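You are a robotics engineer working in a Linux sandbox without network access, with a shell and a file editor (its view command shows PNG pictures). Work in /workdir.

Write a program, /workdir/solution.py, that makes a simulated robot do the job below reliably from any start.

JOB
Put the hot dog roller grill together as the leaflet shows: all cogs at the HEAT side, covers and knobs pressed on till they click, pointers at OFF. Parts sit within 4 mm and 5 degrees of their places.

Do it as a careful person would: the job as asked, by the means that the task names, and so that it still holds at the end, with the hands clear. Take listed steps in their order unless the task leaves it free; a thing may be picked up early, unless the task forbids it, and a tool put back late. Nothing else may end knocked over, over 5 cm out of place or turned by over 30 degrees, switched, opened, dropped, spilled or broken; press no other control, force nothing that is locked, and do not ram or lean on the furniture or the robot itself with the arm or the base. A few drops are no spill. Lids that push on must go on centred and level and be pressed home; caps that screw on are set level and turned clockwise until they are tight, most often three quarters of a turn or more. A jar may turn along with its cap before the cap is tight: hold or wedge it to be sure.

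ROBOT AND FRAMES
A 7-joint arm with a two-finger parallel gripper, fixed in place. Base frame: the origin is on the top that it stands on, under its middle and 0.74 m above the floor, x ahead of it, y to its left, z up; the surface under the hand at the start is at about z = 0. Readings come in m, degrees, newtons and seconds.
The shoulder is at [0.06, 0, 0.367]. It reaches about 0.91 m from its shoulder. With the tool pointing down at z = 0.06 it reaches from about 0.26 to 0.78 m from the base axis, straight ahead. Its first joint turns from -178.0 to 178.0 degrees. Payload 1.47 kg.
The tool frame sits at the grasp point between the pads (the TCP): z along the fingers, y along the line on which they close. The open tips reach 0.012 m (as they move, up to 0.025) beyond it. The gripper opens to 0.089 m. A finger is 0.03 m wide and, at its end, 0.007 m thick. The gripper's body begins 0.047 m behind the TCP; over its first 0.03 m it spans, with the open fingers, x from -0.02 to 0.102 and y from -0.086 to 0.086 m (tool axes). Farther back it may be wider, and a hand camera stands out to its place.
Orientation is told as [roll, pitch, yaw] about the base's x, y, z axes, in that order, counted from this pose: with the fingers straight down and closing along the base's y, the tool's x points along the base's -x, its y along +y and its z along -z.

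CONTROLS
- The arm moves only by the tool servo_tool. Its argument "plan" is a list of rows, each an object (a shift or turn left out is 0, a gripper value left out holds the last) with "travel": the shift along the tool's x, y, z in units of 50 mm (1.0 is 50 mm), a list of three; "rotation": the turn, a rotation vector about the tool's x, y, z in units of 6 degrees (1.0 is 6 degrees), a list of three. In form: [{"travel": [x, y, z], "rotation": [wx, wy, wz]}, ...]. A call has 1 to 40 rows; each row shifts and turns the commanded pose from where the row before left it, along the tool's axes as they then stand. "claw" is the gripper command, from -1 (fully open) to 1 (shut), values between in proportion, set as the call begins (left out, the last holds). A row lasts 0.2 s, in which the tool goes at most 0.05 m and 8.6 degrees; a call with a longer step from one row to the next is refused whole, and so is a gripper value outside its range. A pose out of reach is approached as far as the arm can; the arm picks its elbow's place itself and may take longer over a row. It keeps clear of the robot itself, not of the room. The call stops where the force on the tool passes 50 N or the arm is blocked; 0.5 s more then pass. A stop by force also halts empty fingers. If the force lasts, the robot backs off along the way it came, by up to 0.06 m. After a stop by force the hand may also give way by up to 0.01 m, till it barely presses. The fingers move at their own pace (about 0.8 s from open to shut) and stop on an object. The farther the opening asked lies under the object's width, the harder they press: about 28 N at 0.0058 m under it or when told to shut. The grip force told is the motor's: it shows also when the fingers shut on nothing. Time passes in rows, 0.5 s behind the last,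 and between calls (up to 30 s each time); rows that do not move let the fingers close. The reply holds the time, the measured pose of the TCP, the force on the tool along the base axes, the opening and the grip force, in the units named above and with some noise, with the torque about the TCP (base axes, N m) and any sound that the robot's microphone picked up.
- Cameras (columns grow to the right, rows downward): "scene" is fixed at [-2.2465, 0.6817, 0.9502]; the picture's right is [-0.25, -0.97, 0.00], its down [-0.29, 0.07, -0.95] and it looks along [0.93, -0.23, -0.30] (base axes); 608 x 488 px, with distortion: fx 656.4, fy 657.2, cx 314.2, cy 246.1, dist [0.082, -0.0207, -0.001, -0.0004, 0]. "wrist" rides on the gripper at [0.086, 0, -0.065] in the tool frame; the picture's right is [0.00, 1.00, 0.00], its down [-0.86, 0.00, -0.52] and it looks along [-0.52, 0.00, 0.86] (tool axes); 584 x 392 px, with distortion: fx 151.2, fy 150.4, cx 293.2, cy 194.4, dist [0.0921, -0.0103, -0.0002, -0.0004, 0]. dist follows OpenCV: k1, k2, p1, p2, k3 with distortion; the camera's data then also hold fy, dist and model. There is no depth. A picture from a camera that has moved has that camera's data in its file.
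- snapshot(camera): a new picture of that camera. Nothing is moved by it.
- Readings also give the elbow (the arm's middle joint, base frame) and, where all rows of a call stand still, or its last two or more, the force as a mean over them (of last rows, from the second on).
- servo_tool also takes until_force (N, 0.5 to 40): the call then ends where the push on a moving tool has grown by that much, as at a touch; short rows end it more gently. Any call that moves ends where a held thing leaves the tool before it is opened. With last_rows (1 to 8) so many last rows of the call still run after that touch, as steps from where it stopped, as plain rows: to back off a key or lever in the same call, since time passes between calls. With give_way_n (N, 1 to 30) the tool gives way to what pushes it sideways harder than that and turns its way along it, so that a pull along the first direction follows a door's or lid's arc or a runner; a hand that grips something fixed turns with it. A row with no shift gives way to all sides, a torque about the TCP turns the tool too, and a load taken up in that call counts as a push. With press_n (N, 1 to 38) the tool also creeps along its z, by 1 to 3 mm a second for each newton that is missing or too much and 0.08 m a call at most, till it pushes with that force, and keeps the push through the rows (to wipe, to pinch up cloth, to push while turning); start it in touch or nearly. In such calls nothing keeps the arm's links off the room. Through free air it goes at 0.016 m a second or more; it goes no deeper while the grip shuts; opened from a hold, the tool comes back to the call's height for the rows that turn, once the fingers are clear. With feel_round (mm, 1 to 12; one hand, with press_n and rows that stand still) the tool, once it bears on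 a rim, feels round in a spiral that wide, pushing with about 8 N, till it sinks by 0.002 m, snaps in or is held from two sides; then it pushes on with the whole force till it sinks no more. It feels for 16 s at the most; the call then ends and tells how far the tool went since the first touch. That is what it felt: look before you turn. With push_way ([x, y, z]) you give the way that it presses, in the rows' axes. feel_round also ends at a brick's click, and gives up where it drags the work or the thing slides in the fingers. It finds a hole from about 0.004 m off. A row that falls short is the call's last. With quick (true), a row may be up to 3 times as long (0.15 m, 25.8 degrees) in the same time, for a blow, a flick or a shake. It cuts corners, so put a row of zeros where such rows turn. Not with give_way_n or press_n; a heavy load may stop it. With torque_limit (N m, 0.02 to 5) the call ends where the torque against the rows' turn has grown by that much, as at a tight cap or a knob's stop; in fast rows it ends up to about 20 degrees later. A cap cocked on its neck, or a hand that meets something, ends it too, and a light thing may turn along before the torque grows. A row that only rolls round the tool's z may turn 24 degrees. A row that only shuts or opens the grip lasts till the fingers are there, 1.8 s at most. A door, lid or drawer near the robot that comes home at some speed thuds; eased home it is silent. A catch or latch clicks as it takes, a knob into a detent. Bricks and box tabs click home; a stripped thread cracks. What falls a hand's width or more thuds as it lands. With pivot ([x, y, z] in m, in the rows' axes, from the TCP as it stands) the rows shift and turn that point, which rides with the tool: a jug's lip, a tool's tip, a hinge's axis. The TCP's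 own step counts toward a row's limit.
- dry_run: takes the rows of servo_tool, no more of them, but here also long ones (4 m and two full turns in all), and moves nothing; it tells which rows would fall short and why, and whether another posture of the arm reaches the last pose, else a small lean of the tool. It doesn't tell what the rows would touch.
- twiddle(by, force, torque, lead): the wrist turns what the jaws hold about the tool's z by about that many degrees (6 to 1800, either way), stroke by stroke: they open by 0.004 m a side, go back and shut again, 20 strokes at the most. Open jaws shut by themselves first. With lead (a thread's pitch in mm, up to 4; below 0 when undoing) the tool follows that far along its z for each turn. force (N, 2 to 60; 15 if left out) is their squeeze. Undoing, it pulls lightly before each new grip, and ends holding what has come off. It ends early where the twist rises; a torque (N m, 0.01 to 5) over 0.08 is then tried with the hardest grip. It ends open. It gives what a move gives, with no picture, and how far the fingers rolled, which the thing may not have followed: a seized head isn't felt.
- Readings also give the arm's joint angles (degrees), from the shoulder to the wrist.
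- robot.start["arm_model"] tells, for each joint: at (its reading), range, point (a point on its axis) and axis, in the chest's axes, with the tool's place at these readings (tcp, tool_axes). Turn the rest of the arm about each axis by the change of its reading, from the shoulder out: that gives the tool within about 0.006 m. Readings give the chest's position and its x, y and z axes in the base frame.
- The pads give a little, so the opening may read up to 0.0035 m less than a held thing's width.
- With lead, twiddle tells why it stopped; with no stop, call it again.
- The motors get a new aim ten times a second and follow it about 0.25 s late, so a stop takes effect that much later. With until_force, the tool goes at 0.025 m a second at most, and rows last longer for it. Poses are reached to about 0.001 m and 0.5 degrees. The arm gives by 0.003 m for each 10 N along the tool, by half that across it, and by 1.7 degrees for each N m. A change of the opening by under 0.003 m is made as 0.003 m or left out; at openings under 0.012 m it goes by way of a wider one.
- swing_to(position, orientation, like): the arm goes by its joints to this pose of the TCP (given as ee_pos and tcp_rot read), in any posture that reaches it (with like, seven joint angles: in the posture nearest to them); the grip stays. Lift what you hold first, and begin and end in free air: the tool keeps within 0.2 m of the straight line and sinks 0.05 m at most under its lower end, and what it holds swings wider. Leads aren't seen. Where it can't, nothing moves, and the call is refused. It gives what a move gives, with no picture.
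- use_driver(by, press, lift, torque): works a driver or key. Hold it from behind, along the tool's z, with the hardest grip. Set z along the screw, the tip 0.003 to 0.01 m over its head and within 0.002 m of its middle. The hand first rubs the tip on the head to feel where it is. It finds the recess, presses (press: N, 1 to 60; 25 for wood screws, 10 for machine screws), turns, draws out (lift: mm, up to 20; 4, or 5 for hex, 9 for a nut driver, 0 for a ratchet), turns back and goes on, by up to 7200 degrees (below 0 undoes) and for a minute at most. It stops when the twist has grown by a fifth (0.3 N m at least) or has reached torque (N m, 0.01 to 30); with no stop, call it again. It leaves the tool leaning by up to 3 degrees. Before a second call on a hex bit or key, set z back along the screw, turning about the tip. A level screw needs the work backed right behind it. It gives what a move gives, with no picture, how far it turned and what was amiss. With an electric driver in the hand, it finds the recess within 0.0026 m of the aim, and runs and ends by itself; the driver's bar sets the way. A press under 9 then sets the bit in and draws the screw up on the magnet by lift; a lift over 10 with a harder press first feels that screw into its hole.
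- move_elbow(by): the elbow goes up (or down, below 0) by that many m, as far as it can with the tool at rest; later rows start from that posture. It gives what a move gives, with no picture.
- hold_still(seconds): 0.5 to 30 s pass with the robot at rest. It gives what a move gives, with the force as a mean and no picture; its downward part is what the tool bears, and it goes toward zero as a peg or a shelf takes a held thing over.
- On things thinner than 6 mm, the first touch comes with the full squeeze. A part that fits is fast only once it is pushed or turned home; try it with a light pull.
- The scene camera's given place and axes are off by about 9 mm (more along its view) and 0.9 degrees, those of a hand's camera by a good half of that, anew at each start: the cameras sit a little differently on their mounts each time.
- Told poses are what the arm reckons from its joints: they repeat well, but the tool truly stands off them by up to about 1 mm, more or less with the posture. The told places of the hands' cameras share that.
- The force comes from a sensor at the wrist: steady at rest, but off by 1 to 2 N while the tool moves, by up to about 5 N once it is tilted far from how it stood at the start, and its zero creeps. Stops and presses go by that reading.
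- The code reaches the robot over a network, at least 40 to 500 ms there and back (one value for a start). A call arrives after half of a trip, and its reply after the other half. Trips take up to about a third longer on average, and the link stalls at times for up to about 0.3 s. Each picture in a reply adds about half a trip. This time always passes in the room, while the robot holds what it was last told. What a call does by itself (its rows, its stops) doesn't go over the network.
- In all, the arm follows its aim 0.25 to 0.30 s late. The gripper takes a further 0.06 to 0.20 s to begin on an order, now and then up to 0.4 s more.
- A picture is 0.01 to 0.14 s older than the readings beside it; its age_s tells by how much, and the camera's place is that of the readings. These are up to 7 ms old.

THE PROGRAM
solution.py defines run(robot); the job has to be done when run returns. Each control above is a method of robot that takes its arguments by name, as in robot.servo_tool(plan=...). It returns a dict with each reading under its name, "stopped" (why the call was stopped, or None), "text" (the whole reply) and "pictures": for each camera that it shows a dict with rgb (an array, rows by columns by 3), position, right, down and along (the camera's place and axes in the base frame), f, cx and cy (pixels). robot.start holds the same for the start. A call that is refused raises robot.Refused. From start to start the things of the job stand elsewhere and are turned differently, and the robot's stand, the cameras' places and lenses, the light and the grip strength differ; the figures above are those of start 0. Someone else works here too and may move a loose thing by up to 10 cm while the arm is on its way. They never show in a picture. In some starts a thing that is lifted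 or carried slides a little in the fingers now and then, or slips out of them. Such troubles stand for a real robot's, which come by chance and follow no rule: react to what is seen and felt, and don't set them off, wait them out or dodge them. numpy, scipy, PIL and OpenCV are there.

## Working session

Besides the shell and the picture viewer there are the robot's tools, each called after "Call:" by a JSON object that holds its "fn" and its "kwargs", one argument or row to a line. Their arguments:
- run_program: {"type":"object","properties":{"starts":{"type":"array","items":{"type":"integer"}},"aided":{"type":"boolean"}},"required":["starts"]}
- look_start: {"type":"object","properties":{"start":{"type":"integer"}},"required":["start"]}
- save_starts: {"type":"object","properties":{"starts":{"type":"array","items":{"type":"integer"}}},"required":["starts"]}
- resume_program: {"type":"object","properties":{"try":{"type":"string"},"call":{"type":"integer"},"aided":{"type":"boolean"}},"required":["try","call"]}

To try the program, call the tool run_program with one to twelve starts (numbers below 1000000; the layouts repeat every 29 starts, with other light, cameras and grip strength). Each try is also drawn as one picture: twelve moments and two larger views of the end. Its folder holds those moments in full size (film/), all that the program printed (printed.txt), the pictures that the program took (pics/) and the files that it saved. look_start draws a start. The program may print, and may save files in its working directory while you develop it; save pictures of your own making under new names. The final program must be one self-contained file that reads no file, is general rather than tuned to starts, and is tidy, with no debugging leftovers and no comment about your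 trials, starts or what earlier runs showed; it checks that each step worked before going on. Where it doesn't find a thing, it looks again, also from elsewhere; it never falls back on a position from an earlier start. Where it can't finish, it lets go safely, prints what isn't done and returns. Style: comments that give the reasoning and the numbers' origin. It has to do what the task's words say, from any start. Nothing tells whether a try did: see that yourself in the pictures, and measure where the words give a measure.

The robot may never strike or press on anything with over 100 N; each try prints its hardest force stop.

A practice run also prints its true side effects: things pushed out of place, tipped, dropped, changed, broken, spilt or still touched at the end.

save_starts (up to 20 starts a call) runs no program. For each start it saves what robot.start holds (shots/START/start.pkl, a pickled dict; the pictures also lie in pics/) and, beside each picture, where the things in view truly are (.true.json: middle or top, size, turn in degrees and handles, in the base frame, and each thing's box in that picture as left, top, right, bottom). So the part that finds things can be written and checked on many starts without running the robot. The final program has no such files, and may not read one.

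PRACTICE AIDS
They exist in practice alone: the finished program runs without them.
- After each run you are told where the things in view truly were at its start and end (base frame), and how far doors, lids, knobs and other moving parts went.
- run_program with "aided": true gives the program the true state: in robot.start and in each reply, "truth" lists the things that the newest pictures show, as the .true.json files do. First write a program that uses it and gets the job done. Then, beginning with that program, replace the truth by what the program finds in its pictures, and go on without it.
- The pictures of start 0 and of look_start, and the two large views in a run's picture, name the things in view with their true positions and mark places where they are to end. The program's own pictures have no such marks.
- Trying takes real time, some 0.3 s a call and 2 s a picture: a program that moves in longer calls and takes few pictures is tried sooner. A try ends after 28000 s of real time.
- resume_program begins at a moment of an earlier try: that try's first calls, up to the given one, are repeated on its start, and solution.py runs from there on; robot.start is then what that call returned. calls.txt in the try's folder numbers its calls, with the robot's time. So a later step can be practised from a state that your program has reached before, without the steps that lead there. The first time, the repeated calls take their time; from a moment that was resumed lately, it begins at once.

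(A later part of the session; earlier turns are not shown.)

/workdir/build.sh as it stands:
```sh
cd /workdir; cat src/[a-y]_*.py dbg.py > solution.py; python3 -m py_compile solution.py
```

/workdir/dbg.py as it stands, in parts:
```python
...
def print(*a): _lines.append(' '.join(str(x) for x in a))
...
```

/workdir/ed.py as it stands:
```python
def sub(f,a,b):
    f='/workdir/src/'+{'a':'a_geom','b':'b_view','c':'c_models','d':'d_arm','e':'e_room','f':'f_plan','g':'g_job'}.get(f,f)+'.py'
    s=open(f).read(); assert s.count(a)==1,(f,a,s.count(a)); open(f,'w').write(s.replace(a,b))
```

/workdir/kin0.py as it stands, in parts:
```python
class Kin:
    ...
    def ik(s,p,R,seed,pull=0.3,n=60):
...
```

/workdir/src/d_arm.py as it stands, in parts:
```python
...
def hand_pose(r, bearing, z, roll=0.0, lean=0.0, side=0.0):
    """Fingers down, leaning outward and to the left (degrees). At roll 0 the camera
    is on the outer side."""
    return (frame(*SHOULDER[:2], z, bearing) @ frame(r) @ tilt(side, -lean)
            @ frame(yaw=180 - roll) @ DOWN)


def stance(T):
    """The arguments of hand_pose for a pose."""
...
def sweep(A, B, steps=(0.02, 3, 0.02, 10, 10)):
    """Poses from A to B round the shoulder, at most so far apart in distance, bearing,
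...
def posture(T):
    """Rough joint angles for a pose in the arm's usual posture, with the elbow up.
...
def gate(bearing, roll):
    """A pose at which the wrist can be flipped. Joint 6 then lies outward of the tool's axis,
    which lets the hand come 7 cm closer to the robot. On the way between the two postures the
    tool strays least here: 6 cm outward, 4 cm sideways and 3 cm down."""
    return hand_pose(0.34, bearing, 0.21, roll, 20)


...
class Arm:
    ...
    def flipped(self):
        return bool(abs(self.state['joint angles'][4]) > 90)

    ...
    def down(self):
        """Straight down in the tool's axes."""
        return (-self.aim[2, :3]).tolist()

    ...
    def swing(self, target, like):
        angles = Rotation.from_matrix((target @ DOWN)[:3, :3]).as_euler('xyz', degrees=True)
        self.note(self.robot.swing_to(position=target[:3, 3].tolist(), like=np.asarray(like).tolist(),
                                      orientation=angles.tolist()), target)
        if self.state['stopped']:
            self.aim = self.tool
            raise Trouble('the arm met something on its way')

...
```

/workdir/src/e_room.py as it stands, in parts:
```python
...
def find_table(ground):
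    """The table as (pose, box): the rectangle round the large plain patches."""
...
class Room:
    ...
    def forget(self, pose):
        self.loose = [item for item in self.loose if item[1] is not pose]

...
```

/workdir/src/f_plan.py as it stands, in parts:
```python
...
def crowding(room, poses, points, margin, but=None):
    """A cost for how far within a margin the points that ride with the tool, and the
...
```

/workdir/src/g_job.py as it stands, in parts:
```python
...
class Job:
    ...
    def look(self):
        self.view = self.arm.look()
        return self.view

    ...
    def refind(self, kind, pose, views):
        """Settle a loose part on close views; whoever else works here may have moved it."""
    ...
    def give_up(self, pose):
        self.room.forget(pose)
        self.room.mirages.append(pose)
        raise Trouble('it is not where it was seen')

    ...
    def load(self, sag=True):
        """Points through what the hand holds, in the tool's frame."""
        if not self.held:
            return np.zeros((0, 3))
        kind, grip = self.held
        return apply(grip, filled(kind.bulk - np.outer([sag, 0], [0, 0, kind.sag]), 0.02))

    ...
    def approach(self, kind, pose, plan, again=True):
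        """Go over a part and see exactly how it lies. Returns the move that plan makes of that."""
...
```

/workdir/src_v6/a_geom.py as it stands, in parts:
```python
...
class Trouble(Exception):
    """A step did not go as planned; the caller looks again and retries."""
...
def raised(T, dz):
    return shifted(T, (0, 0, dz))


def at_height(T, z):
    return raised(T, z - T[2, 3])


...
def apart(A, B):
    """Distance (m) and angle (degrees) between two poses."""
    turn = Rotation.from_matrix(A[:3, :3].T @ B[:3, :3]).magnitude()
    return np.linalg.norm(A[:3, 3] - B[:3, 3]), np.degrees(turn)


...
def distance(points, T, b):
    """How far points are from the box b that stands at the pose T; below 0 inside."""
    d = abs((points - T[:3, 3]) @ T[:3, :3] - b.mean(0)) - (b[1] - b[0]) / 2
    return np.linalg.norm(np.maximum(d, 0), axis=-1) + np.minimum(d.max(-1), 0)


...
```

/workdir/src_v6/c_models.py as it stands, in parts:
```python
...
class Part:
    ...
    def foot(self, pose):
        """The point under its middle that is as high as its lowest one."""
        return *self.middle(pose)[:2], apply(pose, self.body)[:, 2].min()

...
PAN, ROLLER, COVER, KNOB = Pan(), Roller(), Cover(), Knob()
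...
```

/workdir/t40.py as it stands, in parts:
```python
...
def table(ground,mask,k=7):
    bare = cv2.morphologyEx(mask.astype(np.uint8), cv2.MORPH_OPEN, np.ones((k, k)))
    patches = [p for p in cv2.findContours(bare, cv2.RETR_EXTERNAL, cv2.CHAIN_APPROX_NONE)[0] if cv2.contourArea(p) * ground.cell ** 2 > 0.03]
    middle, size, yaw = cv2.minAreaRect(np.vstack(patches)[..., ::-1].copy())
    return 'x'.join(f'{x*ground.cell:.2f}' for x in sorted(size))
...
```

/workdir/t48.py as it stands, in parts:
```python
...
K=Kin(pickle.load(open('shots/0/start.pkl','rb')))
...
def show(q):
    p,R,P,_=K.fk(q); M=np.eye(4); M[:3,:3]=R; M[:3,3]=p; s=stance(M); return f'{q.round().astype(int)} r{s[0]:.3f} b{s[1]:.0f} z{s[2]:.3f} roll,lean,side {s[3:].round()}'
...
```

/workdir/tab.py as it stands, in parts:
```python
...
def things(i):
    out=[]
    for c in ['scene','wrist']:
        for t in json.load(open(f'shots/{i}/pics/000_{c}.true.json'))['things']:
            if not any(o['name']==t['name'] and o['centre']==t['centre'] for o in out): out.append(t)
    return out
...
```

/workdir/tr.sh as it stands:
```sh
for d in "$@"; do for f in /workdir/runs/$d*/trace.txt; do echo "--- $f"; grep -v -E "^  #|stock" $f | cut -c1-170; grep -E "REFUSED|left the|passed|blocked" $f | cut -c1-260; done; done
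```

```bash
cd /workdir && cat > t50.py <<'EOF'
from t48 import *
G=hand_pose(0.34,0,0.21,0,20); a=np.array([0,-24,0,170,0,14,0.]); b=np.array([89,28,-109,148,-118,-38,113.])
for mid in ((0.398,5,0.169,10,27,2),(0.39,0,0.2,0,28,0),(0.38,0,0.2,0,30,0),(0.39,0,0.21,0,30,0),(0.385,0,0.19,0,27,0)):
    T=hand_pose(*mid); m,e=K.ik(T[:3,3],T[:3,:3],(a+b)/2); print(mid,m.round(),round(e,4))
    for p,q in ((a,m),(m,b)):
        for f in (0.33,0.67): print('   lin',show(p+(q-p)*f))
EOF
python3 t50.py
```

```text
(0.398, 5, 0.169, 10, 27, 2) [ 43.   2. -53. 159. -60. -12.  57.] 0.0
   lin [ 14 -15 -18 166 -20   6  19] r0.372 b2 z0.202 roll,lean,side [ 5. 23.  0.]
   lin [ 29  -7 -36 163 -40  -3  38] r0.393 b4 z0.186 roll,lean,side [ 9. 26.  1.]
   lin [ 58  11 -72 155 -79 -20  75] r0.389 b5 z0.162 roll,lean,side [ 9. 26.  3.]
   lin [ 74  19 -91 152 -99 -29  94] r0.367 b4 z0.173 roll,lean,side [ 5. 23.  3.]
(0.39, 0, 0.2, 0, 28, 0) [ 37. -12. -51. 160. -70.   2.  54.] 0.0
   lin [ 12 -20 -17 167 -23  10  18] r0.367 b1 z0.216 roll,lean,side [ 1. 23. -0.]
   lin [ 25 -16 -34 163 -47   6  36] r0.385 b1 z0.212 roll,lean,side [ 1. 26. -0.]
   lin [ 54   1 -70 156 -86 -11  73] r0.382 b2 z0.170 roll,lean,side [ 3. 26.  2.]
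   lin [  72   15  -90  152 -102  -25   94] r0.362 b2 z0.170 roll,lean,side [ 2. 23.  3.]
(0.38, 0, 0.2, 0, 30, 0) [ 35. -12. -51. 159. -89.   1.  71.] 0.0
   lin [ 11 -20 -17 166 -29  10  23] r0.369 b0 z0.219 roll,lean,side [ 1. 24. -2.]
   lin [ 23 -16 -34 163 -59   5  47] r0.385 b1 z0.216 roll,lean,side [ 2. 28. -2.]
   lin [ 53   1 -70 155 -98 -12  85] r0.363 b2 z0.164 roll,lean,side [ 3. 25.  3.]
   lin [  71   15  -90  152 -108  -25   99] r0.346 b1 z0.165 roll,lean,side [ 2. 21.  3.]
(0.39, 0, 0.21, 0, 30, 0) [ 34. -14. -48. 160. -76.   2.  59.] 0.0
   lin [ 11 -21 -16 167 -25  10  19] r0.368 b0 z0.220 roll,lean,side [ 1. 24. -1.]
   lin [ 22 -17 -32 163 -51   6  39] r0.386 b1 z0.220 roll,lean,side [ 1. 28. -1.]
   lin [ 52   0 -68 156 -90 -11  77] r0.377 b2 z0.172 roll,lean,side [ 3. 26.  3.]
   lin [  71   14  -89  152 -104  -25   95] r0.357 b2 z0.168 roll,lean,side [ 2. 22.  4.]
(0.385, 0, 0.19, 0, 27, 0) [ 37.  -9. -52. 160. -71.   0.  56.] 0.0
   lin [ 12 -19 -17 167 -24   9  18] r0.366 b1 z0.212 roll,lean,side [ 1. 23. -0.]
   lin [ 25 -14 -35 163 -48   5  37] r0.383 b1 z0.205 roll,lean,side [ 2. 26. -0.]
   lin [ 54   3 -71 156 -87 -12  74] r0.377 b2 z0.165 roll,lean,side [ 3. 25.  2.]
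   lin [  72   16  -90  152 -103  -25   94] r0.359 b1 z0.169 roll,lean,side [ 2. 23.  3.]
```

```bash
cd /workdir && cat > t50.py <<'EOF'
from t48 import *
for r,z,lean in ((0.34,0.225,20),(0.35,0.22,23),(0.36,0.215,25)):
    G=hand_pose(r,0,z,0,lean); a=posture(G); b,e=K.ik(G[:3,3],G[:3,:3],np.array([89,28,-109,148,-118,-38,113.])); print(r,z,lean)
    for f in np.linspace(0,1,7): print('   lin',show(a+(b-a)*f))
    q=b
    for P in list(sweep(G,hand_pose(0.135,0,0.175,0,-5),(0.01,3,.02,10,2)))+[hand_pose(0.135,0,z,0,-5) for z in np.arange(0.17,0.07,-0.01)]:
        q,e=K.ik(P[:3,3],P[:3,:3],q,0,15)
    print('   in',show(q))
EOF
python3 t50.py
```

```text
0.34 0.225 20
   lin [  0 -28   0 169   0  18   0] r0.340 b-0 z0.226 roll,lean,side [-0. 20. -0.]
   lin [ 15 -18 -19 165 -20   9  19] r0.376 b2 z0.216 roll,lean,side [ 5. 24.  1.]
   lin [ 30  -8 -37 162 -40  -1  38] r0.400 b3 z0.196 roll,lean,side [ 9. 27.  1.]
   lin [ 45   2 -56 158 -60 -11  57] r0.407 b4 z0.177 roll,lean,side [10. 28.  2.]
   lin [ 60  11 -74 154 -80 -21  77] r0.397 b4 z0.169 roll,lean,side [ 8. 27.  3.]
   lin [  75   21  -93  150 -100  -31   96] r0.373 b3 z0.183 roll,lean,side [ 4. 24.  3.]
   lin [  90   31 -111  146 -120  -41  115] r0.340 b0 z0.225 roll,lean,side [-0. 20. -0.]
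   in [  59   21  -79  170 -118  -21   99] r0.135 b-0 z0.080 roll,lean,side [-0. -5. -0.]
0.35 0.22 23
   lin [  0 -25   0 170   0  12   0] r0.350 b-0 z0.221 roll,lean,side [-0. 23. -0.]
   lin [ 15 -16 -19 166 -19   4  18] r0.379 b2 z0.210 roll,lean,side [ 6. 26.  1.]
   lin [ 31  -7 -38 163 -39  -4  37] r0.396 b4 z0.191 roll,lean,side [ 9. 27.  2.]
   lin [ 46   2 -56 159 -58 -12  55] r0.400 b5 z0.173 roll,lean,side [10. 28.  3.]
   lin [ 61  10 -75 156 -77 -20  74] r0.392 b5 z0.166 roll,lean,side [ 8. 27.  3.]
   lin [ 77  19 -94 152 -97 -28  92] r0.374 b3 z0.180 roll,lean,side [ 4. 25.  3.]
   lin [  92   28 -113  148 -116  -37  110] r0.350 b-0 z0.220 roll,lean,side [-0. 23. -0.]
   in [  59   21  -79  170 -118  -22   99] r0.135 b0 z0.080 roll,lean,side [-0. -5. -0.]
0.36 0.215 25
   lin [  0 -21   0 170   0   6   0] r0.360 b-0 z0.216 roll,lean,side [-0. 25. -0.]
   lin [ 15 -14 -19 167 -19   0  18] r0.384 b3 z0.206 roll,lean,side [ 6. 27.  1.]
   lin [ 31  -6 -37 163 -38  -7  36] r0.397 b4 z0.189 roll,lean,side [ 9. 28.  2.]
   lin [ 46   2 -56 160 -56 -13  53] r0.400 b5 z0.173 roll,lean,side [10. 28.  3.]
   lin [ 62   9 -75 156 -75 -19  71] r0.392 b5 z0.167 roll,lean,side [ 8. 27.  3.]
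   lin [ 77  17 -94 153 -94 -26  89] r0.378 b3 z0.179 roll,lean,side [ 4. 26.  2.]
   lin [  93   25 -112  149 -113  -32  107] r0.360 b0 z0.215 roll,lean,side [-0. 25. -0.]
   in [  59   21  -79  170 -118  -22   99] r0.135 b0 z0.080 roll,lean,side [-0. -5. -0.]
```

```bash
cd /workdir && cat > /tmp/p.py <<'EOF'
from ed import sub
sub('d','''    """A pose at which the wrist can be flipped. Joint 6 then lies outward of the tool's axis,
    which lets the hand come 7 cm closer to the robot. On the way between the two postures the
    tool strays least here: 6 cm outward, 4 cm sideways and 3 cm down."""
    return hand_pose(0.34, bearing, 0.21, roll, 20)
''','''    """Where the wrist is flipped, so that joint 6 lies outward of the tool's axis and the hand
    can come 7 cm closer to the robot. Gives (pose, joint angles) before, halfway and after:
    with a part in the hand one swing won't go so far. By the arm's model, this is where the
    tool strays least on the way."""
    pose = hand_pose(0.34, bearing, 0.21, roll, 20)
    before, after = posture(pose), np.array([bearing + 89, 28, -109, 148, -118, -38, roll + 113])
    halfway = hand_pose(0.398, bearing + 5, 0.169, roll + 10, 27, 2)
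    return [(pose, before), (halfway, (before + after) / 2), (pose, after)]
''')
sub('d','''        """At a gate, change to the other posture. Flipped, the elbow is out to the left, and the
        arm's model gives these joint angles."""
        _, bearing, _, roll, _, _ = stance(self.aim)
        self.swing(self.aim, posture(self.aim) if self.flipped
                   else [bearing + 88, 28, -108, 148, -118, -38, roll + 113])
''','''        """At a gate, change to the other posture."""
        before, halfway, after = gate(*stance(self.aim)[[1, 3]])
        for stage in halfway, before if self.flipped else after:
            self.swing(*stage)
''')
sub('d','like=np.asarray(like).tolist()','like=like.tolist()')
sub('f','''        strayed = [hand_pose(r, at + turn, 0.18, roll, 20) for r in (0.34, 0.4) for turn in (-7, 7)]
        return abs(at - bearing) / 30 + crowding(room, strayed, points, 0.03)
''','''        sagged = [raised(pose, -0.01) for pose, _ in gate(at, roll)]
        return abs(at - bearing) / 30 + crowding(room, sagged, points, 0.02)
''')
sub('f','return gate(best, roll)','return gate(best, roll)[0][0]')
sub('f','"""The gate with the most room near a pose that has the wrist flipped."""','"""The pose of the gate with the most room near a pose that has the wrist flipped."""')
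EOF
python3 /tmp/p.py; sh build.sh; sh tr.sh 042_start151 | sed -n '/roller 6/,$p' | cut -c1-150 | head -120
```

```text
== roller 6
  refind [ 0.8  1.9 -0. ] -0.5 1.0 0.69 TRUE[-0.1 1.8 -1.0] yaw0.7 tilt3
  sounded -1.4 TRUE[-0.1 1.8 0.4] yaw0.7 tilt4
  plan fit [0.34 41.45 0.04 40.19 -16.13 -19.10] [0.19 10.46 0.10 -86.10 0.00 -0.00]
  refind [-0.2  0.8  0. ] 0.2 1.0 0.7 TRUE[0.0 1.0 0.4] yaw0.5 tilt4
  grip [0.7 0.  0. ] [ 0. -0.  0.] 1.0 TRUE[0.1 -0.2 -0.7] yaw0.7 tilt9
  route [(0.34, 41, 85), (0.34, 39, 85), (0.34, 39, 210), (0.34, 10, 210)]
Trouble with the roller: it found no way there; nothing moved.
== roller 6
  route [(0.34, 10, 210), (0.45, -30, 210), (0.52, -30, 210), (0.52, -30, 210)]
  refind grill [0.1 0.6 0. ] 0.96
  survey False [(0.43, -43.0, -10.0), (0.53, -31.0, 80.0), (0.43, -31.0, -100.0), (0.53, -31.0, -10.0)]
  refind [ 0.6 -0.1  0. ] 0.0 1.0 0.57 TRUE[-0.8 0.6 0.5] yaw-0.3 tilt11
  sounded 0.9 TRUE[-0.8 0.6 -0.4] yaw-0.3 tilt11
  plan fit [0.51 -30.78 0.03 28.94 0.00 0.00] [0.19 10.46 0.10 -86.10 0.00 0.00]
  refind [-0.1  0.2 -0. ] -0.1 1.0 0.64 TRUE[-0.8 0.4 -0.4] yaw-0.2 tilt11
  grip [0.6 0.  0. ] [-0. -0.  0.] 1.0 TRUE[0.5 -0.0 0.6] yaw-0.4 tilt11
  route [(0.51, -31, 86), (0.48, -31, 86), (0.48, -31, 210), (0.45, -31, 210), (0.34, 10, 210)]
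Trouble with the roller: it found no way there; nothing moved.
== roller 6
  route [(0.34, 10, 210), (0.45, 32, 210), (0.62, 40, 210), (0.62, 40, 210)]
  refind grill [0.1 0.6 0. ] 0.96
  survey False [(0.57, 34.0, 10.0), (0.67, 46.0, -80.0), (0.57, 46.0, 100.0), (0.57, 46.0, -80.0)]
  refind [ 0.3  0.5 -0. ] -0.1 1.0 0.74 TRUE[-0.7 -0.7 0.5] yaw-0.0 tilt11
  sounded 0.8 TRUE[-0.7 -0.7 -0.3] yaw-0.0 tilt11
  plan fit [0.62 39.69 0.03 9.66 0.00 0.00] [0.19 10.46 0.10 -86.10 0.00 0.00]
  refind [-0.4 -1.7  0. ] -0.3 1.0 0.55 TRUE[-0.3 1.0 -0.3] yaw0.3 tilt11
  grip [0.1 0.  0. ] [ 0.  0. -0.] 1.0 TRUE[-0.8 0.1 0.1] yaw0.1 tilt11
  route [(0.62, 40, 86), (0.5, 40, 86), (0.5, 40, 210), (0.45, 40, 210), (0.34, 10, 210)]
Trouble with the roller: it found no way there; nothing moved.
== roller 6
  route [(0.34, 10, 210), (0.45, 29, 210), (0.34, 47, 210), (0.34, 47, 210)]
  refind grill [0.2 0.2 0. ] 0.94
  survey False [(0.3, 39.0, 30.0), (0.3, 39.0, 120.0), (0.4, 39.0, -60.0), (0.4, 51.0, -60.0)]
  refind [0.9 0.1 0. ] -0.3 1.0 0.51 TRUE[-0.4 0.4 11.0] yaw0.6 tilt11
  sounded 11.2 TRUE[0.6 0.4 -0.2] yaw0.6 tilt11
  plan park [0.34 46.96 0.05 -132.45 0.00 0.00] [0.42 44.43 0.03 14.43 0.00 0.00]
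  refind [ 0.  -0.3  0. ] -0.2 1.0 0.6 TRUE[0.6 0.8 -0.2] yaw0.8 tilt11
  grip [ 0.5 -0.   0. ] [0. 0. 0.] 1.0 TRUE[-1.0 -0.4 0.4] yaw0.4 tilt11
  route [(0.34, 47, 86), (0.35, 47, 86), (0.36, 46, 86), (0.36, 46, 155), (0.41, 44, 155)]
== roller 6
  refind [ 8.3 -2.7  0. ] 2.7 1.0 0.55 TRUE[-6.1 2.8 18.5] yaw-0.7 tilt11
  sounded 24.2 TRUE[-4.7 3.1 -5.7] yaw1.3 tilt11
  plan park [0.41 45.18 0.06 12.47 0.00 0.00] [0.42 44.43 0.03 14.43 0.00 0.00]
  refind [-2.2  3.6  0. ] 1.8 1.0 0.46 TRUE[-2.5 -0.5 -5.7] yaw-0.5 tilt11
  grip [0.3 0.  0. ] [-0. -0. -0.] 1.0 TRUE[4.7 -0.0 6.5] yaw0.1 tilt11
  route [(0.41, 45, 76), (0.42, 44, 76), (0.42, 44, 76)]
== roller 6
  refind [ 0. -0.  0.] 0.0 1.0 0.0 TRUE[-3.8 -0.3 19.5] yaw1.0 tilt13
Trouble with the roller: it is not where it was seen.
== roller 6
  survey False [(0.33, 44.0, 60.0), (0.43, 44.0, -30.0), (0.43, 44.0, 60.0), (0.43, 56.0, -120.0)]
  refind [3.2 3.3 0. ] -3.5 1.0 0.61 TRUE[-5.7 2.1 9.0] yaw2.0 tilt13
  sounded 11.4 TRUE[-2.6 1.5 -3.4] yaw6.0 tilt11
  plan park [0.41 44.79 0.05 15.79 0.00 0.00] [0.44 51.60 0.03 -128.40 0.00 0.00]
  refind [-1.9  3.7  0. ] 2.4 1.0 0.33 TRUE[-0.8 -2.1 -3.4] yaw3.6 tilt11
  grip [-4.5 -0.   0. ] [ 0.  0. -0.] 1.0 TRUE[6.8 -0.6 2.8] yaw0.0 tilt12
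  route [(0.41, 45, 86), (0.45, 47, 86), (0.44, 52, 86), (0.44, 52, 86)]
== roller 6
  refind [-9.   2.4  0. ] -0.1 1.0 0.48 TRUE[0.8 -1.1 20.5] yaw0.1 tilt12
  sounded 21.4 TRUE[0.8 -1.1 -0.9] yaw0.1 tilt12
  plan park [0.46 49.52 0.05 49.57 0.00 0.00] [0.46 48.47 0.03 48.47 0.00 0.00]
  refind [-0.  0.  0.] -0.0 1.0 0.0 TRUE[0.8 -1.1 -0.9] yaw0.1 tilt12
  grip [-0.2  0.   0. ] [-0. -0. -0.] 1.0 TRUE[0.6 0.1 0.2] yaw0.1 tilt12
  route [(0.46, 50, 73), (0.46, 48, 73), (0.46, 48, 73)]
== roller 6
  refind [0.4 0.  0. ] -0.5 1.0 0.53 TRUE[0.4 0.3 21.5] yaw0.5 tilt12
  sounded 21.3 TRUE[0.4 0.3 0.2] yaw0.5 tilt12
  plan park [0.46 48.43 0.05 48.88 0.00 0.00] [0.46 48.47 0.03 48.47 0.00 0.00]
  refind [-0.  0.  0.] -0.0 1.0 0.0 TRUE[0.4 0.3 0.2] yaw0.5 tilt12
  grip [-0.5  0.   0. ] [0. 0. 0.] 1.0 TRUE[0.1 0.0 0.5] yaw0.4 tilt12
  route [(0.46, 48, 73), (0.46, 48, 73), (0.46, 48, 73)]
== roller 6
  refind [ 0.6 -0.1  0. ] -0.3 1.0 0.53 TRUE[0.2 0.3 21.5] yaw0.3 tilt12
  sounded 21.1 TRUE[0.2 0.3 0.4] yaw0.3 tilt12
  plan park [0.46 48.41 0.05 48.75 0.00 0.00] [0.46 48.47 0.03 48.47 0.00 0.00]
  refind [0. 0. 0.] -0.0 1.0 0.0 TRUE[0.2 0.3 0.4] yaw0.3 tilt12
  grip [0. 0. 0.] [0. 0. 0.] 1.0 TRUE[0.2 -0.7 -1.0] yaw0.2 tilt12
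  route [(0.46, 48, 73), (0.46, 48, 73), (0.46, 48, 73)]
== roller 6
  refind [ 0.4 -0.   0. ] -0.5 1.0 0.52 TRUE[0.3 0.3 21.5] yaw0.5 tilt12
  sounded 21.4 TRUE[0.3 0.3 0.1] yaw0.5 tilt12
  plan park [0.46 48.42 0.05 48.91 0.00 0.00] [0.46 48.47 0.03 48.47 0.00 0.00]
  refind [-0. -0.  0.] 0.0 1.0 0.0 TRUE[0.3 0.3 0.1] yaw0.5 tilt12
  grip [-0.8  0.  -0. ] [ 0. -0. -0.] 1.0 TRUE[0.8 -0.2 -0.1] yaw-0.4 tilt12
  route [(0.46, 48, 73), (0.46, 48, 73), (0.46, 48, 73)]
== roller 6
  refind [0.4 0.3 0. ] -0.7 1.0 0.56 TRUE[0.4 -0.0 21.5] yaw0.7 tilt12
  sounded 21.3 TRUE[0.4 -0.0 0.2] yaw0.7 tilt12
  plan park [0.46 48.45 0.05 49.14 0.00 0.00] [0.46 48.47 0.03 48.47 0.00 0.00]
  refind [-0.  0.  0.] -0.0 1.0 0.0 TRUE[0.4 -0.0 0.2] yaw0.7 tilt12
  grip [0.2 0.  0. ] [0. 0. 0.] 1.0 TRUE[0.1 -0.1 0.3] yaw0.8 tilt12
  route [(0.46, 48, 73), (0.46, 48, 73), (0.46, 48, 73)]
Not done: roller, bearing cover, bearing cover, control knob, control knob
FINAL BAD 1/1 1/0 1/0 1/0 1/0 36/0 408/58 186/58 497/38 329/38
cpu 148.821740782
  #224 swing_to REFUSED it found no way there; nothing moved
  #277 swing_to REFUSED it found no way there; nothing moved
  #333 swing_to REFUSED it found no way there; nothing moved
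```

```bash
cd /workdir && sed -n 222,330p src/b_view.py; sed -n 40,80p lib.py; python3 - <<'EOF'
import sys; sys.argv=['x']
from tab import things
print([t for t in things(6) if 'cradle' in t['name']])
EOF
```

```text
# ---------------------------------------------------------------- maps of the table

def ramp(value, zero, one):
    return np.clip((value - zero) / (one - zero), 0, 1)


def hues(view):
    """Log ratios red to green and green to blue; shade and exposure leave them alone."""
    logs = np.log(cv2.GaussianBlur(view.rgb, (0, 0), 0.7) + 8)
    return logs[..., 0] - logs[..., 1], logs[..., 1] - logs[..., 2]


def table_hue(views):
    """The hue of the table in this light: that of the yellowest fifth of the pixels."""
    a, b = np.hstack([np.reshape(hues(v), (2, -1)) for v in views])
    yellow = b - abs(a - 0.15)
    most = yellow > np.percentile(yellow, 80)
    return np.median(a[most]), np.median(b[most])


class Ground:
    """A square map of a level plane, merged from views. Each cell tells from 0 to 1
    how solid (unlike the table), red and dark it looks, and whether any view shows
    bare table there, in light or in shade, or plain table of its very hue."""

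    def __init__(self, views, hue, middle, half, z=0.014, cell=0.004, screens=()):
        s = np.arange(-half, half, cell)
        self.cell, self.origin = cell, np.asarray(middle[:2]) - half
        x, y = np.meshgrid(middle[0] + s, middle[1] + s, indexing='ij')
        self.points = np.dstack([x, y, np.full_like(x, z)])
        self.bare, self.plain = np.zeros((2,) + x.shape, bool)
        total, sums = np.zeros(x.shape), np.zeros((3,) + x.shape)
        for view in views:
            uv = view.pixels(self.points)
            seen = uv[..., 0] > 0
            seen[seen] = view.sees(self.points[seen], screens)
            classes = sample(self.classify(view, hue), uv).transpose(2, 0, 1)
            self.bare |= seen & (classes[0] < 0.3)
            self.plain |= seen & (classes[0] < 0.3) & (classes[3] > 0.5)
            # Near views are the sharpest and the least slanted.
            weight = seen / np.linalg.norm(self.points - view.eye[:3, 3], axis=-1) ** 8
            total += weight
            sums += weight * classes[:3]
        self.seen = total > 0
        self.solid, self.red, self.dark = sums / np.maximum(total, 1e-9)

    @staticmethod
    def classify(view, hue):
        # Grey things lie about 0.42 under the table in green to blue, a wooden wall 0.2 or
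        # more, and the paint over 0.6 above it in red to green. Shadows keep 40 % of the
        # table's brightness.
        a, b = hues(view)
        yellow = ramp(b - hue[1], -0.3, -0.15) * ramp(a - hue[0], 0.45, 0.25)
        bright = view.channels['red'] / np.average(view.channels['red'], weights=yellow + 1e-6)
        return np.dstack([1 - yellow * ramp(bright, 0.22, 0.35), ramp(a - hue[0], 0.25, 0.6),
                          ramp(bright, 0.6, 0.35), b - hue[1] - abs(a - hue[0]) > -0.12]).astype(np.float32)

    def read(self, layer, points):
        cells = (np.asarray(points)[..., :2] - self.origin) / self.cell
        return map_coordinates(layer, np.moveaxis(cells, -1, 0), order=1, mode='nearest')

    def match(self, layer, length, width, yaws, count):
        """The best places (x, y, yaw) for a rectangle (m) that is filled in a layer,
        with that layer empty round it."""
        n = int((np.hypot(length, width) / 2 + 0.025) / self.cell)
        offsets = np.dstack([*np.mgrid[-n:n + 1, -n:n + 1], np.zeros((2 * n + 1,) * 2)]) * self.cell

        def outside(points, T):
            return (abs(apply(inv(T), points)[..., :2]) - [length / 2, width / 2]).max(-1)

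        layer = np.where(self.seen, layer, 0.3).astype(np.float32)
        scores = []
        for yaw in yaws:
            d = outside(offsets, frame(yaw=yaw))
            core, band = 1.0 * (d < -0.003), 1.0 * ((d > 0.005) & (d < 0.018))
            scores.append(cv2.filter2D(layer, -1, core / core.sum() - band / band.sum()))
        best, which = np.max(scores, 0), np.argmax(scores, 0)
        places = []
        while len(places) < count and best.max() > 0.15:
            at = np.unravel_index(best.argmax(), best.shape)
            places.append((*self.points[at][:2], yaws[which[at]]))
            best[outside(self.points, frame(*places[-1][:2], 0, places[-1][2])) < 0.01] = 0
        return places


def black_spots(views, hue, middle, screens, known, backdrops):
    """Points in the black things within 26 cm of a place, the plainest first: cells that look
    black in all views, lie in no known (pose, box), and are seen before no black backdrop."""
    shape = (105, 105, 32)
    grid = np.moveaxis(np.indices(shape), 0, -1) * 0.005 + [middle[0] - 0.26, middle[1] - 0.26, 0.007]
    black, count = np.ones(shape), np.zeros(shape)
    for view in views:
        solid, red, dark, _ = Ground.classify(view, hue).transpose(2, 0, 1)
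        seen = black > 0
        seen[seen] = view.sees(grid[seen], screens)
        at = view.pixels(grid[seen]).T[::-1]
        black[seen] = np.minimum(black[seen], map_coordinates(solid * dark * (1 - red), at, order=1))
        seen &= black > 0
        count[seen] += view.sees(3 * grid[seen] - 2 * view.eye[:3, 3], backdrops)
    left = (black > 0) & (count >= 2)
    left[left] = np.min([distance(grid[left], T, b) for T, b in known], 0) > 0.003
    # Parts are thin; what is black all round is a shadow or a view of the stand.
    black = gaussian_filter(left * black * count, 1) - 2 * gaussian_filter(left * black * count, (4, 4, 1))
    spots = []
    while len(spots) < 8 and black.max() > 0.15:
        spots.append(grid[np.unravel_index(black.argmax(), shape)])
        black[np.linalg.norm(grid - spots[-1], axis=-1) < 0.035] = 0
    return spots
def u8(v): return v.rgb.astype(np.uint8)

def tpose(t):
    k={'drip pan':PAN,'roller':ROLLER,'bearing cover':COVER,'control knob':KNOB}.get(t['name'])
    return k,frame(*t['centre'][:2],t['centre'][2] if k is ROLLER else t['foot_top_z'][0],t['yaw']+(90 if k in(COVER,KNOB) else 0))
def gmap(g): return (np.dstack([g.solid*(1-0.6*g.dark),g.solid*(1-g.red)*(1-0.6*g.dark),g.solid*(1-g.red)])*np.where(g.seen,255,90)[...,None]).astype(np.uint8)[::-1,::-1]
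def survey(run):
    d=glob.glob(f'/workdir/runs/{run}*')[0]
    G,m=pickle.load(open(d+'/cal.pkl','rb')); V=logviews(d.split('/')[-1],m); V.pop(0)
    S=list(V.values())[:7]; T={}
    for v in S:
        for x in v.truth or []: T[(x['name'],tuple(x['centre']))]=x
    return G,S,list(T.values())
def foot(t):
    return apply(frame(*t['centre'][:2],0,t['yaw']),np.array([[1,1,0],[-1,1,0],[-1,-1,0],[1,-1,0]])*np.array(t['size'])/2)
def overlay(im,g,pts,c,closed=True):
    p=((pts[:,:2]-g.origin)/g.cell); n=im.shape[0]-1
    cv2.polylines(im,[np.c_[n-p[:,1],n-p[:,0]].round().astype(np.int32)],closed,c,1)
def load(run):
    d=glob.glob(f'/workdir/runs/{run}*')[0]
    G,m=pickle.load(open(d+'/cal.pkl','rb')); return G,logviews(d.split('/')[-1],m)
def heldviews(V,name):
    out=[]
    for i,v in V.items():
        T=[t for t in v.truth or [] if t['name']==name]
        k=T and tpose(T[0])[0]
        if T and abs(v.gap-k.width)<0.002:
            t=min(T,key=lambda t:np.linalg.norm((np.array(t['centre'])-v.tool[:3,3])))
            p=frame(*t['centre'],tpose(t)[1][0,0]*0+heading(tpose(t)[1][:,0]))@frame(z=-k.bulk.mean(0)[2])
            if np.linalg.norm(p[:3,3]-v.tool[:3,3])<0.1: out.append((i,v,p,t))
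    return out
def wrap(d): return (d+180)%360-180
def surveys():
    D=pickle.load(open('/workdir/v/surveys.pkl','rb'))
    for s in sorted(D):
        run,G,P,m,T=D[s]; yield s,G,[View(p,t,g,m) for p,t,g in P],T
[]
```

View /workdir/runs/042_start151/film.png

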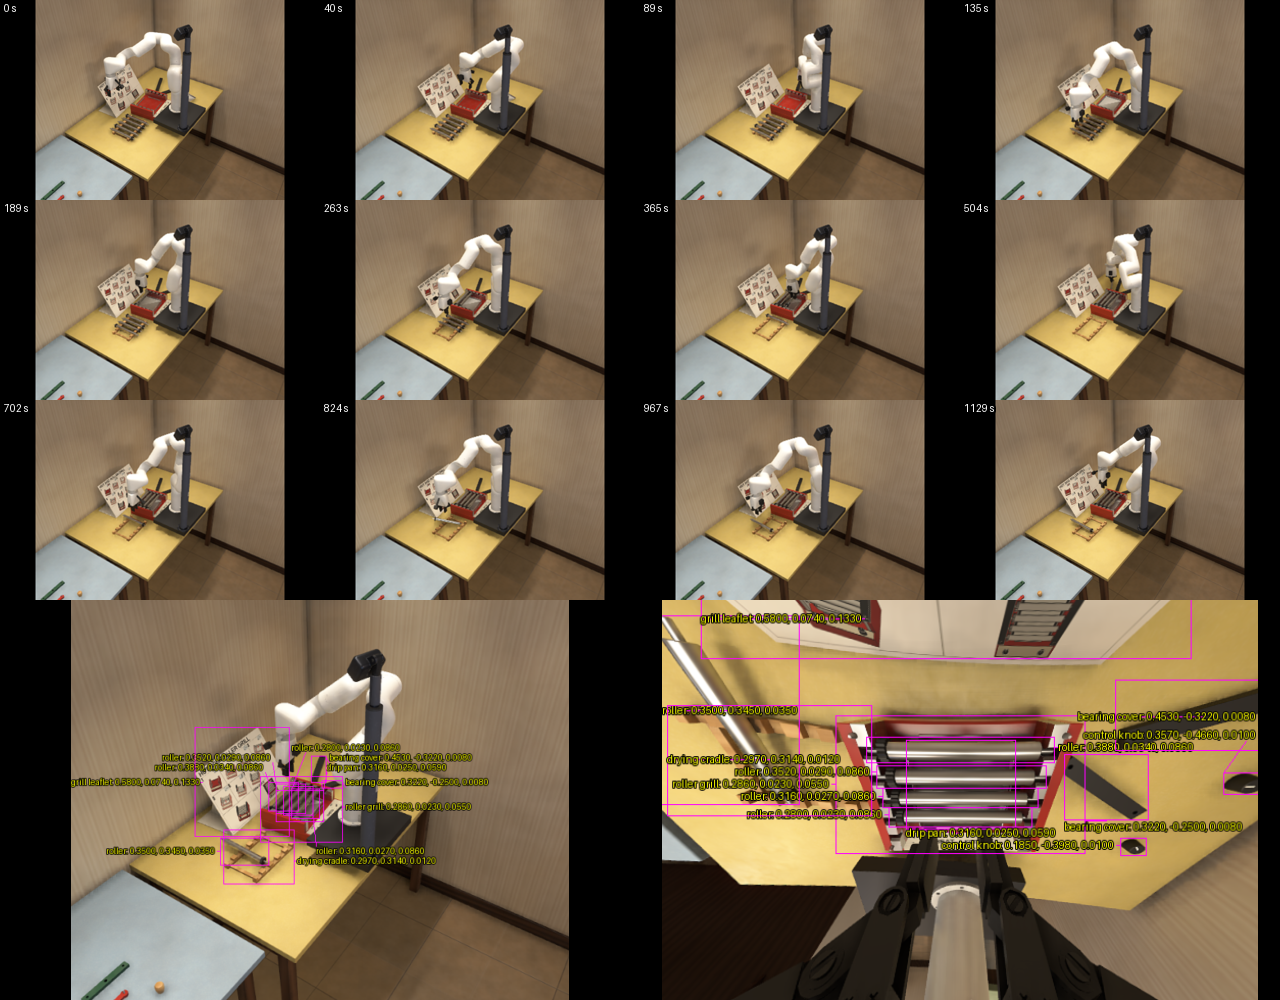

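```bash
cd /workdir && python3 - <<'EOF'
import json,glob
for f in glob.glob('shots/23/pics/*.true.json')[:1]:
    d=json.load(open(f)); 
    T=d if isinstance(d,list) else list(d.values())[0]
    print([t for t in T if 'cradle' in str(t)])
from ed import sub
sub('e','''        self.table = find_table(self.ground)
''','''        self.uneven = np.zeros_like(self.ground.bare)
        self.table = find_table(self.ground)
''')
sub('e','''    def obstacles(self):''','''    def note_support(self, kind, pose):
        """What a part lay on stays there; the empty cradle is wooden and passes for table.
        It reaches 3 cm beyond its rollers' axes."""
        if kind.foot(pose)[2] > 0.005:
            self.uneven |= distance(self.ground.points, at_height(pose, 0.014), kind.bulk) < 0.025
            self.ground.bare &= ~self.uneven

    def obstacles(self):''')
sub('e','''self.ground.bare = np.where(low.seen, low.bare, self.ground.bare)''','''self.ground.bare = np.where(low.seen, low.bare, self.ground.bare) & ~self.uneven''')
sub('g','''        room.forget(pose)
        room.failures.append(target)
''','''        room.forget(pose)
        room.note_support(kind, pose)
        room.failures.append(target)
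''')
sub('g','''        pose[2, 3] += high
''','''        pose[2, 3] += high
        self.room.note_support(ROLLER, pose)
''')
EOF
sh build.sh; sh tr.sh 042_start164 | sed -n 1,22p | cut -c1-200; grep -n -B6 "fingers met" runs/042_start164/trace.txt | cut -c1-250
```

```text
--- /workdir/runs/042_start164/trace.txt
== drip pan 1
first 1.0
grill [0.3123 0.1153] -89.7 0.97 [ 4.5 -4.4 -0.7] [0.23 0.12 0.73]
  refind [-0.5 -0.7  0. ] 0.4 1.0 0.98 TRUE[0.7 -0.2 -0.0] yaw0.1 tilt0
  plan fit [0.24 -26.15 0.03 -26.07 0.00 0.00] [0.23 29.45 0.08 -60.86 0.00 0.00]
  refind [-0.  0.  0.] -0.0 1.0 0.53 TRUE[-74.4 60.6 0.0] yaw0.1 tilt0
Trouble with the drip pan: the fingers met something.
== drip pan 1
  survey False [(0.33, -43.0, 80.0), (0.23, -43.0, 80.0), (0.33, -31.0, 80.0), (0.23, -19.0, -10.0)]
  refind [-0.   0.7  0. ] 0.1 1.0 0.92 TRUE[0.3 -1.4 0.0] yaw0.3 tilt0
  plan fit [0.25 -29.21 0.03 61.09 0.00 0.00] [0.23 29.45 0.08 -60.86 0.00 0.00]
  refind [-0.4  0.3  0. ] -0.0 1.0 0.86 TRUE[0.7 -1.7 0.0] yaw0.4 tilt0
  grip [-0.2  0.   0. ] [ 0. -0. -0.] 0.93 TRUE[1.1 -0.3 0.4] yaw0.3 tilt1
  draw out [ 35. -36.   0.]
  route [(0.3, -32, 158), (0.33, -22, 158), (0.33, -22, 175), (0.35, -17, 175), (0.23, 30, 175)]
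  grip [ 0.8 -0.   0. ] [-0. -0. -0.] 0.59 TRUE[0.9 0.3 0.7] yaw-0.2 tilt1
  local grill [ 0.3 -0.1  0.5] 0.02 0.99 132
  touch at [-0.7 -0.  -0.8] 0.1
  local grill [ 0.2  0.1 -0. ] 0.06 0.99 299
  RESULT drip pan False [-0.7 -0.8  0. ] 0.1 TRUE[-0.5 -0.3 0.0] yaw-0.3 tilt0
== roller 2
48-  #30 servo plan=1 claw=0.46 t66 [275.5 -104.4 130.8] [0.0 -0.1 179.4] F[-0.2 -0.3 0.1] M[0.04 -0.03 0.00] g23.9 q[-25 -18 -1 175 -1 24 -25]  
49-  #31 servo plan=5 t67 [274.2 -105.1 65.2] [0.2 -0.1 179.9] F[-0.4 -0.3 0.0] M[0.04 -0.06 0.00] g23.9 q[-25 6 -2 174 -3 1 -24]  
50-  #32 snap
51-  refind [-0.  0.  0.] -0.0 1.0 0.53 TRUE[-74.4 60.6 0.0] yaw0.1 tilt0
52-  #33 servo plan=3 t69 [274.1 -105.0 60.8] [0.3 0.0 179.9] F[-0.1 -0.2 0.0] M[0.03 -0.02 0.00] g23.9 q[-24 7 -2 174 -3 -1 -24]  
53-  #34 servo plan=8 until=5 t70 [274.9 -105.0 43.0] [0.2 0.0 179.9] F[0.1 0.0 1.1] M[0.07 -0.02 0.00] g23.9 q[-25 14 -2 172 -3 -6 -23] stopped in row 6: TOUCH 
54:Trouble with the drip pan: the fingers met something.Traceback (most recent call last):
  File "<stdin>", line 5, in <module>
TypeError: 'float' object is not iterable
```

```bash
cd /workdir && python3 - <<'EOF'
import pickle,glob
from ed import sub
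L=pickle.load(open('runs/042_start151/log.pkl','rb'))
print([t for t in L[0][2]['truth'] if 'cradle' in t['name']][:1])
sub('e','''        self.table = find_table(self.ground)
''','''        self.uneven = np.zeros_like(self.ground.bare)
        self.table = find_table(self.ground)
''')
sub('e','''    def obstacles(self):''','''    def note_support(self, kind, pose):
        """What a part lay on stays there; the empty cradle is wooden and passes for table.
        It reaches 3 cm beyond its rollers' axes."""
        if kind.foot(pose)[2] > 0.005:
            self.uneven |= distance(self.ground.points, at_height(pose, 0.014), kind.bulk) < 0.025
            self.ground.bare &= ~self.uneven

    def obstacles(self):''')
sub('e','''self.ground.bare = np.where(low.seen, low.bare, self.ground.bare)''','''self.ground.bare = np.where(low.seen, low.bare, self.ground.bare) & ~self.uneven''')
sub('g','''        room.forget(pose)
        room.failures.append(target)
''','''        room.forget(pose)
        room.note_support(kind, pose)
        room.failures.append(target)
''')
sub('g','''        elif plain:
            self.give_up(pose)
''','''        elif plain:
            self.give_up(pose)
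        return share
''')
sub('g','''        self.refind(kind, pose, views)
        if kind is ROLLER:''','''        share = self.refind(kind, pose, views)
        if kind is ROLLER:''')
sub('g','''        self.refind(kind, pose, [self.look()] + views)
        if apart(before, pose)[1] > 25:
            if not again:
                raise Trouble('it is not clear how it lies')
            return self.approach(kind, pose, plan, again=False)
''','''        # If it has been moved since the first view, only half of the edges agree.
        moved_on = self.refind(kind, pose, [self.look()] + views) < 0.65 * share
        turned = apart(before, pose)[1] > 25
        if again and (moved_on or turned):
            return self.approach(kind, pose, plan, again=False)
        if turned:
            raise Trouble('it is not clear how it lies')
''')
EOF
sh build.sh; sh tr.sh 042_start178 | sed -n '/knob 10/,$p' | cut -c1-170 | head -70
```

```text
[{'name': 'drying cradle', 'centre': [0.298, 0.314, 0.012], 'size': [0.236, 0.16, 0.024], 'yaw': -88.0, 'tilt': 0, 'foot_top_z': [0.0, 0.024]}]
== control knob 10
  refind [ 2.3 -5.  20. ] -157.5 1.0 1.0 TRUE[0.0 0.8 0.0] yaw-0.8 tilt0
  plan fit [0.37 -64.27 0.03 -46.39 -8.28 -8.69] [0.12 18.77 0.08 19.00 -11.35 3.91]
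  refind [0.1 0.  0. ] 0.7 1.0 0.99 TRUE[-0.0 0.8 0.0] yaw0.2 tilt0
  grip [-0. -0. -0.] [0. 0. 0.] 1.0 TRUE[0.0 -1.5 -0.5] yaw-0.2 tilt0
  route [(0.37, -64, 85), (0.44, -46, 85), (0.44, -46, 210), (0.45, -44, 210), (0.34, 19, 210)]
Trouble with the control knob: it found no way there; nothing moved.
== control knob 10
  route [(0.34, 19, 210), (0.55, 30, 210), (0.45, 41, 210), (0.45, 41, 210)]
  refind grill [ 0.1 -0.1  0. ] 0.95
  survey False [(0.53, 41.0, -100.0), (0.43, 41.0, 80.0), (0.33, 41.0, -100.0), (0.43, 53.0, -10.0)]
  refind [-0.  -0.1  0. ] -0.9 1.0 1.0 TRUE[-0.6 0.3 0.0] yaw1.2 tilt0
  plan fit [0.45 40.70 0.03 -53.80 -7.09 -9.68] [0.12 18.77 0.08 19.00 -11.35 3.91]
  refind [-0.   0.1  0. ] -0.6 1.0 1.0 TRUE[-0.6 0.2 0.0] yaw1.1 tilt0
  grip [0. 0. 0.] [ 0. -0.  0.] 1.0 TRUE[0.5 -0.9 0.0] yaw-0.4 tilt0
  route [(0.45, 41, 85), (0.45, 38, 85), (0.45, 38, 210), (0.45, 19, 210), (0.34, 19, 210)]
Trouble with the control knob: it found no way there; nothing moved.
== control knob 10
  route [(0.34, 19, 210), (0.55, 42, 210), (0.41, 50, 210), (0.41, 50, 210)]
  refind grill [ 0.  -0.3  0. ] 0.95
  survey False [(0.47, 46.0, 10.0), (0.37, 46.0, -80.0), (0.37, 58.0, 10.0), (0.37, 58.0, -80.0)]
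  refind [-16.4  -4.3   0. ] 13.5 1.0 0.39 TRUE[15.9 0.8 24.0] yaw-14.5 tilt0
Trouble with the control knob: it is not where it was seen.
== control knob 10
  survey False [(0.4, 39.0, 30.0), (0.4, 51.0, -60.0), (0.4, 63.0, 120.0), (0.4, 63.0, 30.0)]
  survey True [(0.33, -88.0, 60.0), (0.33, -52.0, 60.0), (0.23, -4.0, -30.0), (0.63, 56.0, -30.0), (0.23, 56.0, -30.0), (0.53, 68.0, -30.0)]
  survey False [(0.27, 13.0, 80.0), (0.27, 25.0, 80.0), (0.27, 37.0, -10.0), (0.27, 37.0, -100.0)]
    strays [('[288 37 95]', 0.49, 1), ('[277 172 159]', 0.32, 0), ('[127 -40 16]', 0.15, 0), ('[139 78 45]', 0.14, 0)]
Trouble with the control knob: it is not to be seen.
== control knob 10
  survey True [(0.3, -78.0, 10.0), (0.3, -30.0, -80.0), (0.4, -18.0, -80.0), (0.6, 54.0, 10.0), (0.4, 54.0, 100.0), (0.4, 90.0, -80.0)]
  survey True [(0.33, -61.0, 30.0), (0.33, -25.0, -60.0), (0.33, 47.0, 30.0), (0.63, 47.0, 30.0), (0.43, 71.0, -60.0), (0.33, 95.0, -60.0)]
  survey False [(0.27, 4.0, 60.0), (0.27, 16.0, 60.0), (0.27, 40.0, -30.0), (0.27, 64.0, -120.0)]
    strays [('[241 219 100]', 0.5, 1), ('[334 182 101]', 0.43, 1), ('[279 63 139]', 0.3, 0), ('[237 56 151]', 0.26, 0), ('[158 44 52]', 0.24, 1)]
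Trouble with the control knob: it is not to be seen.
== control knob 10
  survey True [(0.2, -87.0, 80.0), (0.3, -39.0, 80.0), (0.5, -27.0, -10.0), (0.4, 45.0, 80.0), (0.6, 69.0, -10.0), (0.3, 93.0, -100.0)]
  survey True [(0.33, -70.0, 10.0), (0.33, -22.0, -80.0), (0.23, 14.0, 10.0), (0.63, 62.0, 10.0), (0.43, 74.0, -80.0), (0.33, 86.0, -80.0)]
Trouble with the control knob: the fingers cannot get at it.
== control knob 10
  survey False [(0.27, -101.0, 30.0), (0.27, -89.0, 120.0), (0.27, -89.0, -60.0), (0.27, 91.0, -60.0)]
  survey True [(0.2, -96.0, 60.0), (0.4, -48.0, 60.0), (0.2, 0.0, -30.0), (0.4, 48.0, 60.0), (0.5, 72.0, -30.0), (0.6, 72.0, -30.0)]
  survey False [(0.23, -7.0, -10.0), (0.23, 17.0, 80.0), (0.33, 29.0, -10.0), (0.23, 41.0, -100.0)]
    strays [('[316 307 34]', 0.9, 0), ('[235 215 104]', 0.38, 0), ('[123 -48 8]', 0.28, 0), ('[205 45 144]', 0.2, 0)]
  refind [ 0.6 -1.6 -1. ] -13.2 1.0 0.96 TRUE[-1.3 -0.3 1.0] yaw2.7 tilt0
  plan park [0.40 50.05 0.05 -23.41 0.00 0.00] [0.45 55.00 0.03 10.00 0.00 0.00]
  refind [-0.1 -0.1  0. ] -3.4 1.0 0.96 TRUE[-1.1 -0.2 1.0] yaw4.0 tilt0
  grip [-0. -0. -0.] [0. 0. 0.] 1.0 TRUE[-0.2 -0.5 -0.9] yaw0.2 tilt1
  route [(0.4, 50, 82), (0.45, 55, 82), (0.45, 55, 82)]
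== control knob 10
  refind [20.7  1.1  0. ] 120.1 1.0 0.24 TRUE[44.2 51.6 0.0] yaw-147.1 tilt180
Trouble with the control knob: it is not where it was seen.
== control knob 10
  survey False [(0.47, 46.0, 100.0), (0.47, 58.0, 10.0), (0.47, 58.0, -80.0), (0.47, 58.0, 100.0)]
  refind [-0.1 -0.2 -0. ] -0.9 -1.0 0.9 TRUE[1.1 -0.4 0.0] yaw152.1 tilt180
  plan park [0.44 60.87 0.03 0.87 -0.00 0.00] [0.49 70.00 0.03 0.00 55.00 0.00]
  refind [-0.  0.  0.] 0.4 -1.0 0.82 TRUE[1.1 -0.4 -0.0] yaw152.4 tilt180
  grip [ 0. -0. -0.] [-0.  0.  0.] 1.0 TRUE[-0.8 -0.1 1.4] yaw152.6 tilt180
  route [(0.44, 61, 82), (0.49, 70, 82), (0.49, 70, 85)]
== control knob 10
  refind [14.1  1.9  4.6] -53.1 -0.1 0.55 TRUE[-13.8 10.1 -0.0] yaw-146.7 tilt145
Trouble with the control knob: it is not where it was seen.
== control knob 10
  survey False [(0.5, 63.0, 120.0), (0.5, 75.0, 120.0), (0.5, 75.0, 30.0), (0.5, 75.0, -60.0)]
  survey True [(0.33, -88.0, 60.0), (0.33, -52.0, 60.0), (0.23, -4.0, -30.0), (0.63, 56.0, -30.0), (0.53, 68.0, -30.0), (0.23, 68.0, -30.0)]
  survey False [(0.27, 1.0, 80.0), (0.27, 13.0, 80.0), (0.27, 37.0, -10.0), (0.27, 37.0, -100.0)]
    strays [('[382 203 99]', 0.51, 1), ('[271 161 118]', 0.4, 0), ('[140 -26 32]', 0.24, 0), ('[133 65 43]', 0.16, 0)]
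Trouble with the control knob: it is not to be seen.
== control knob 10
  survey True [(0.3, -78.0, 10.0), (0.3, -30.0, -80.0), (0.4, -18.0, -80.0), (0.6, 54.0, 10.0), (0.4, 54.0, 100.0), (0.4, 90.0, -80.0)]
```

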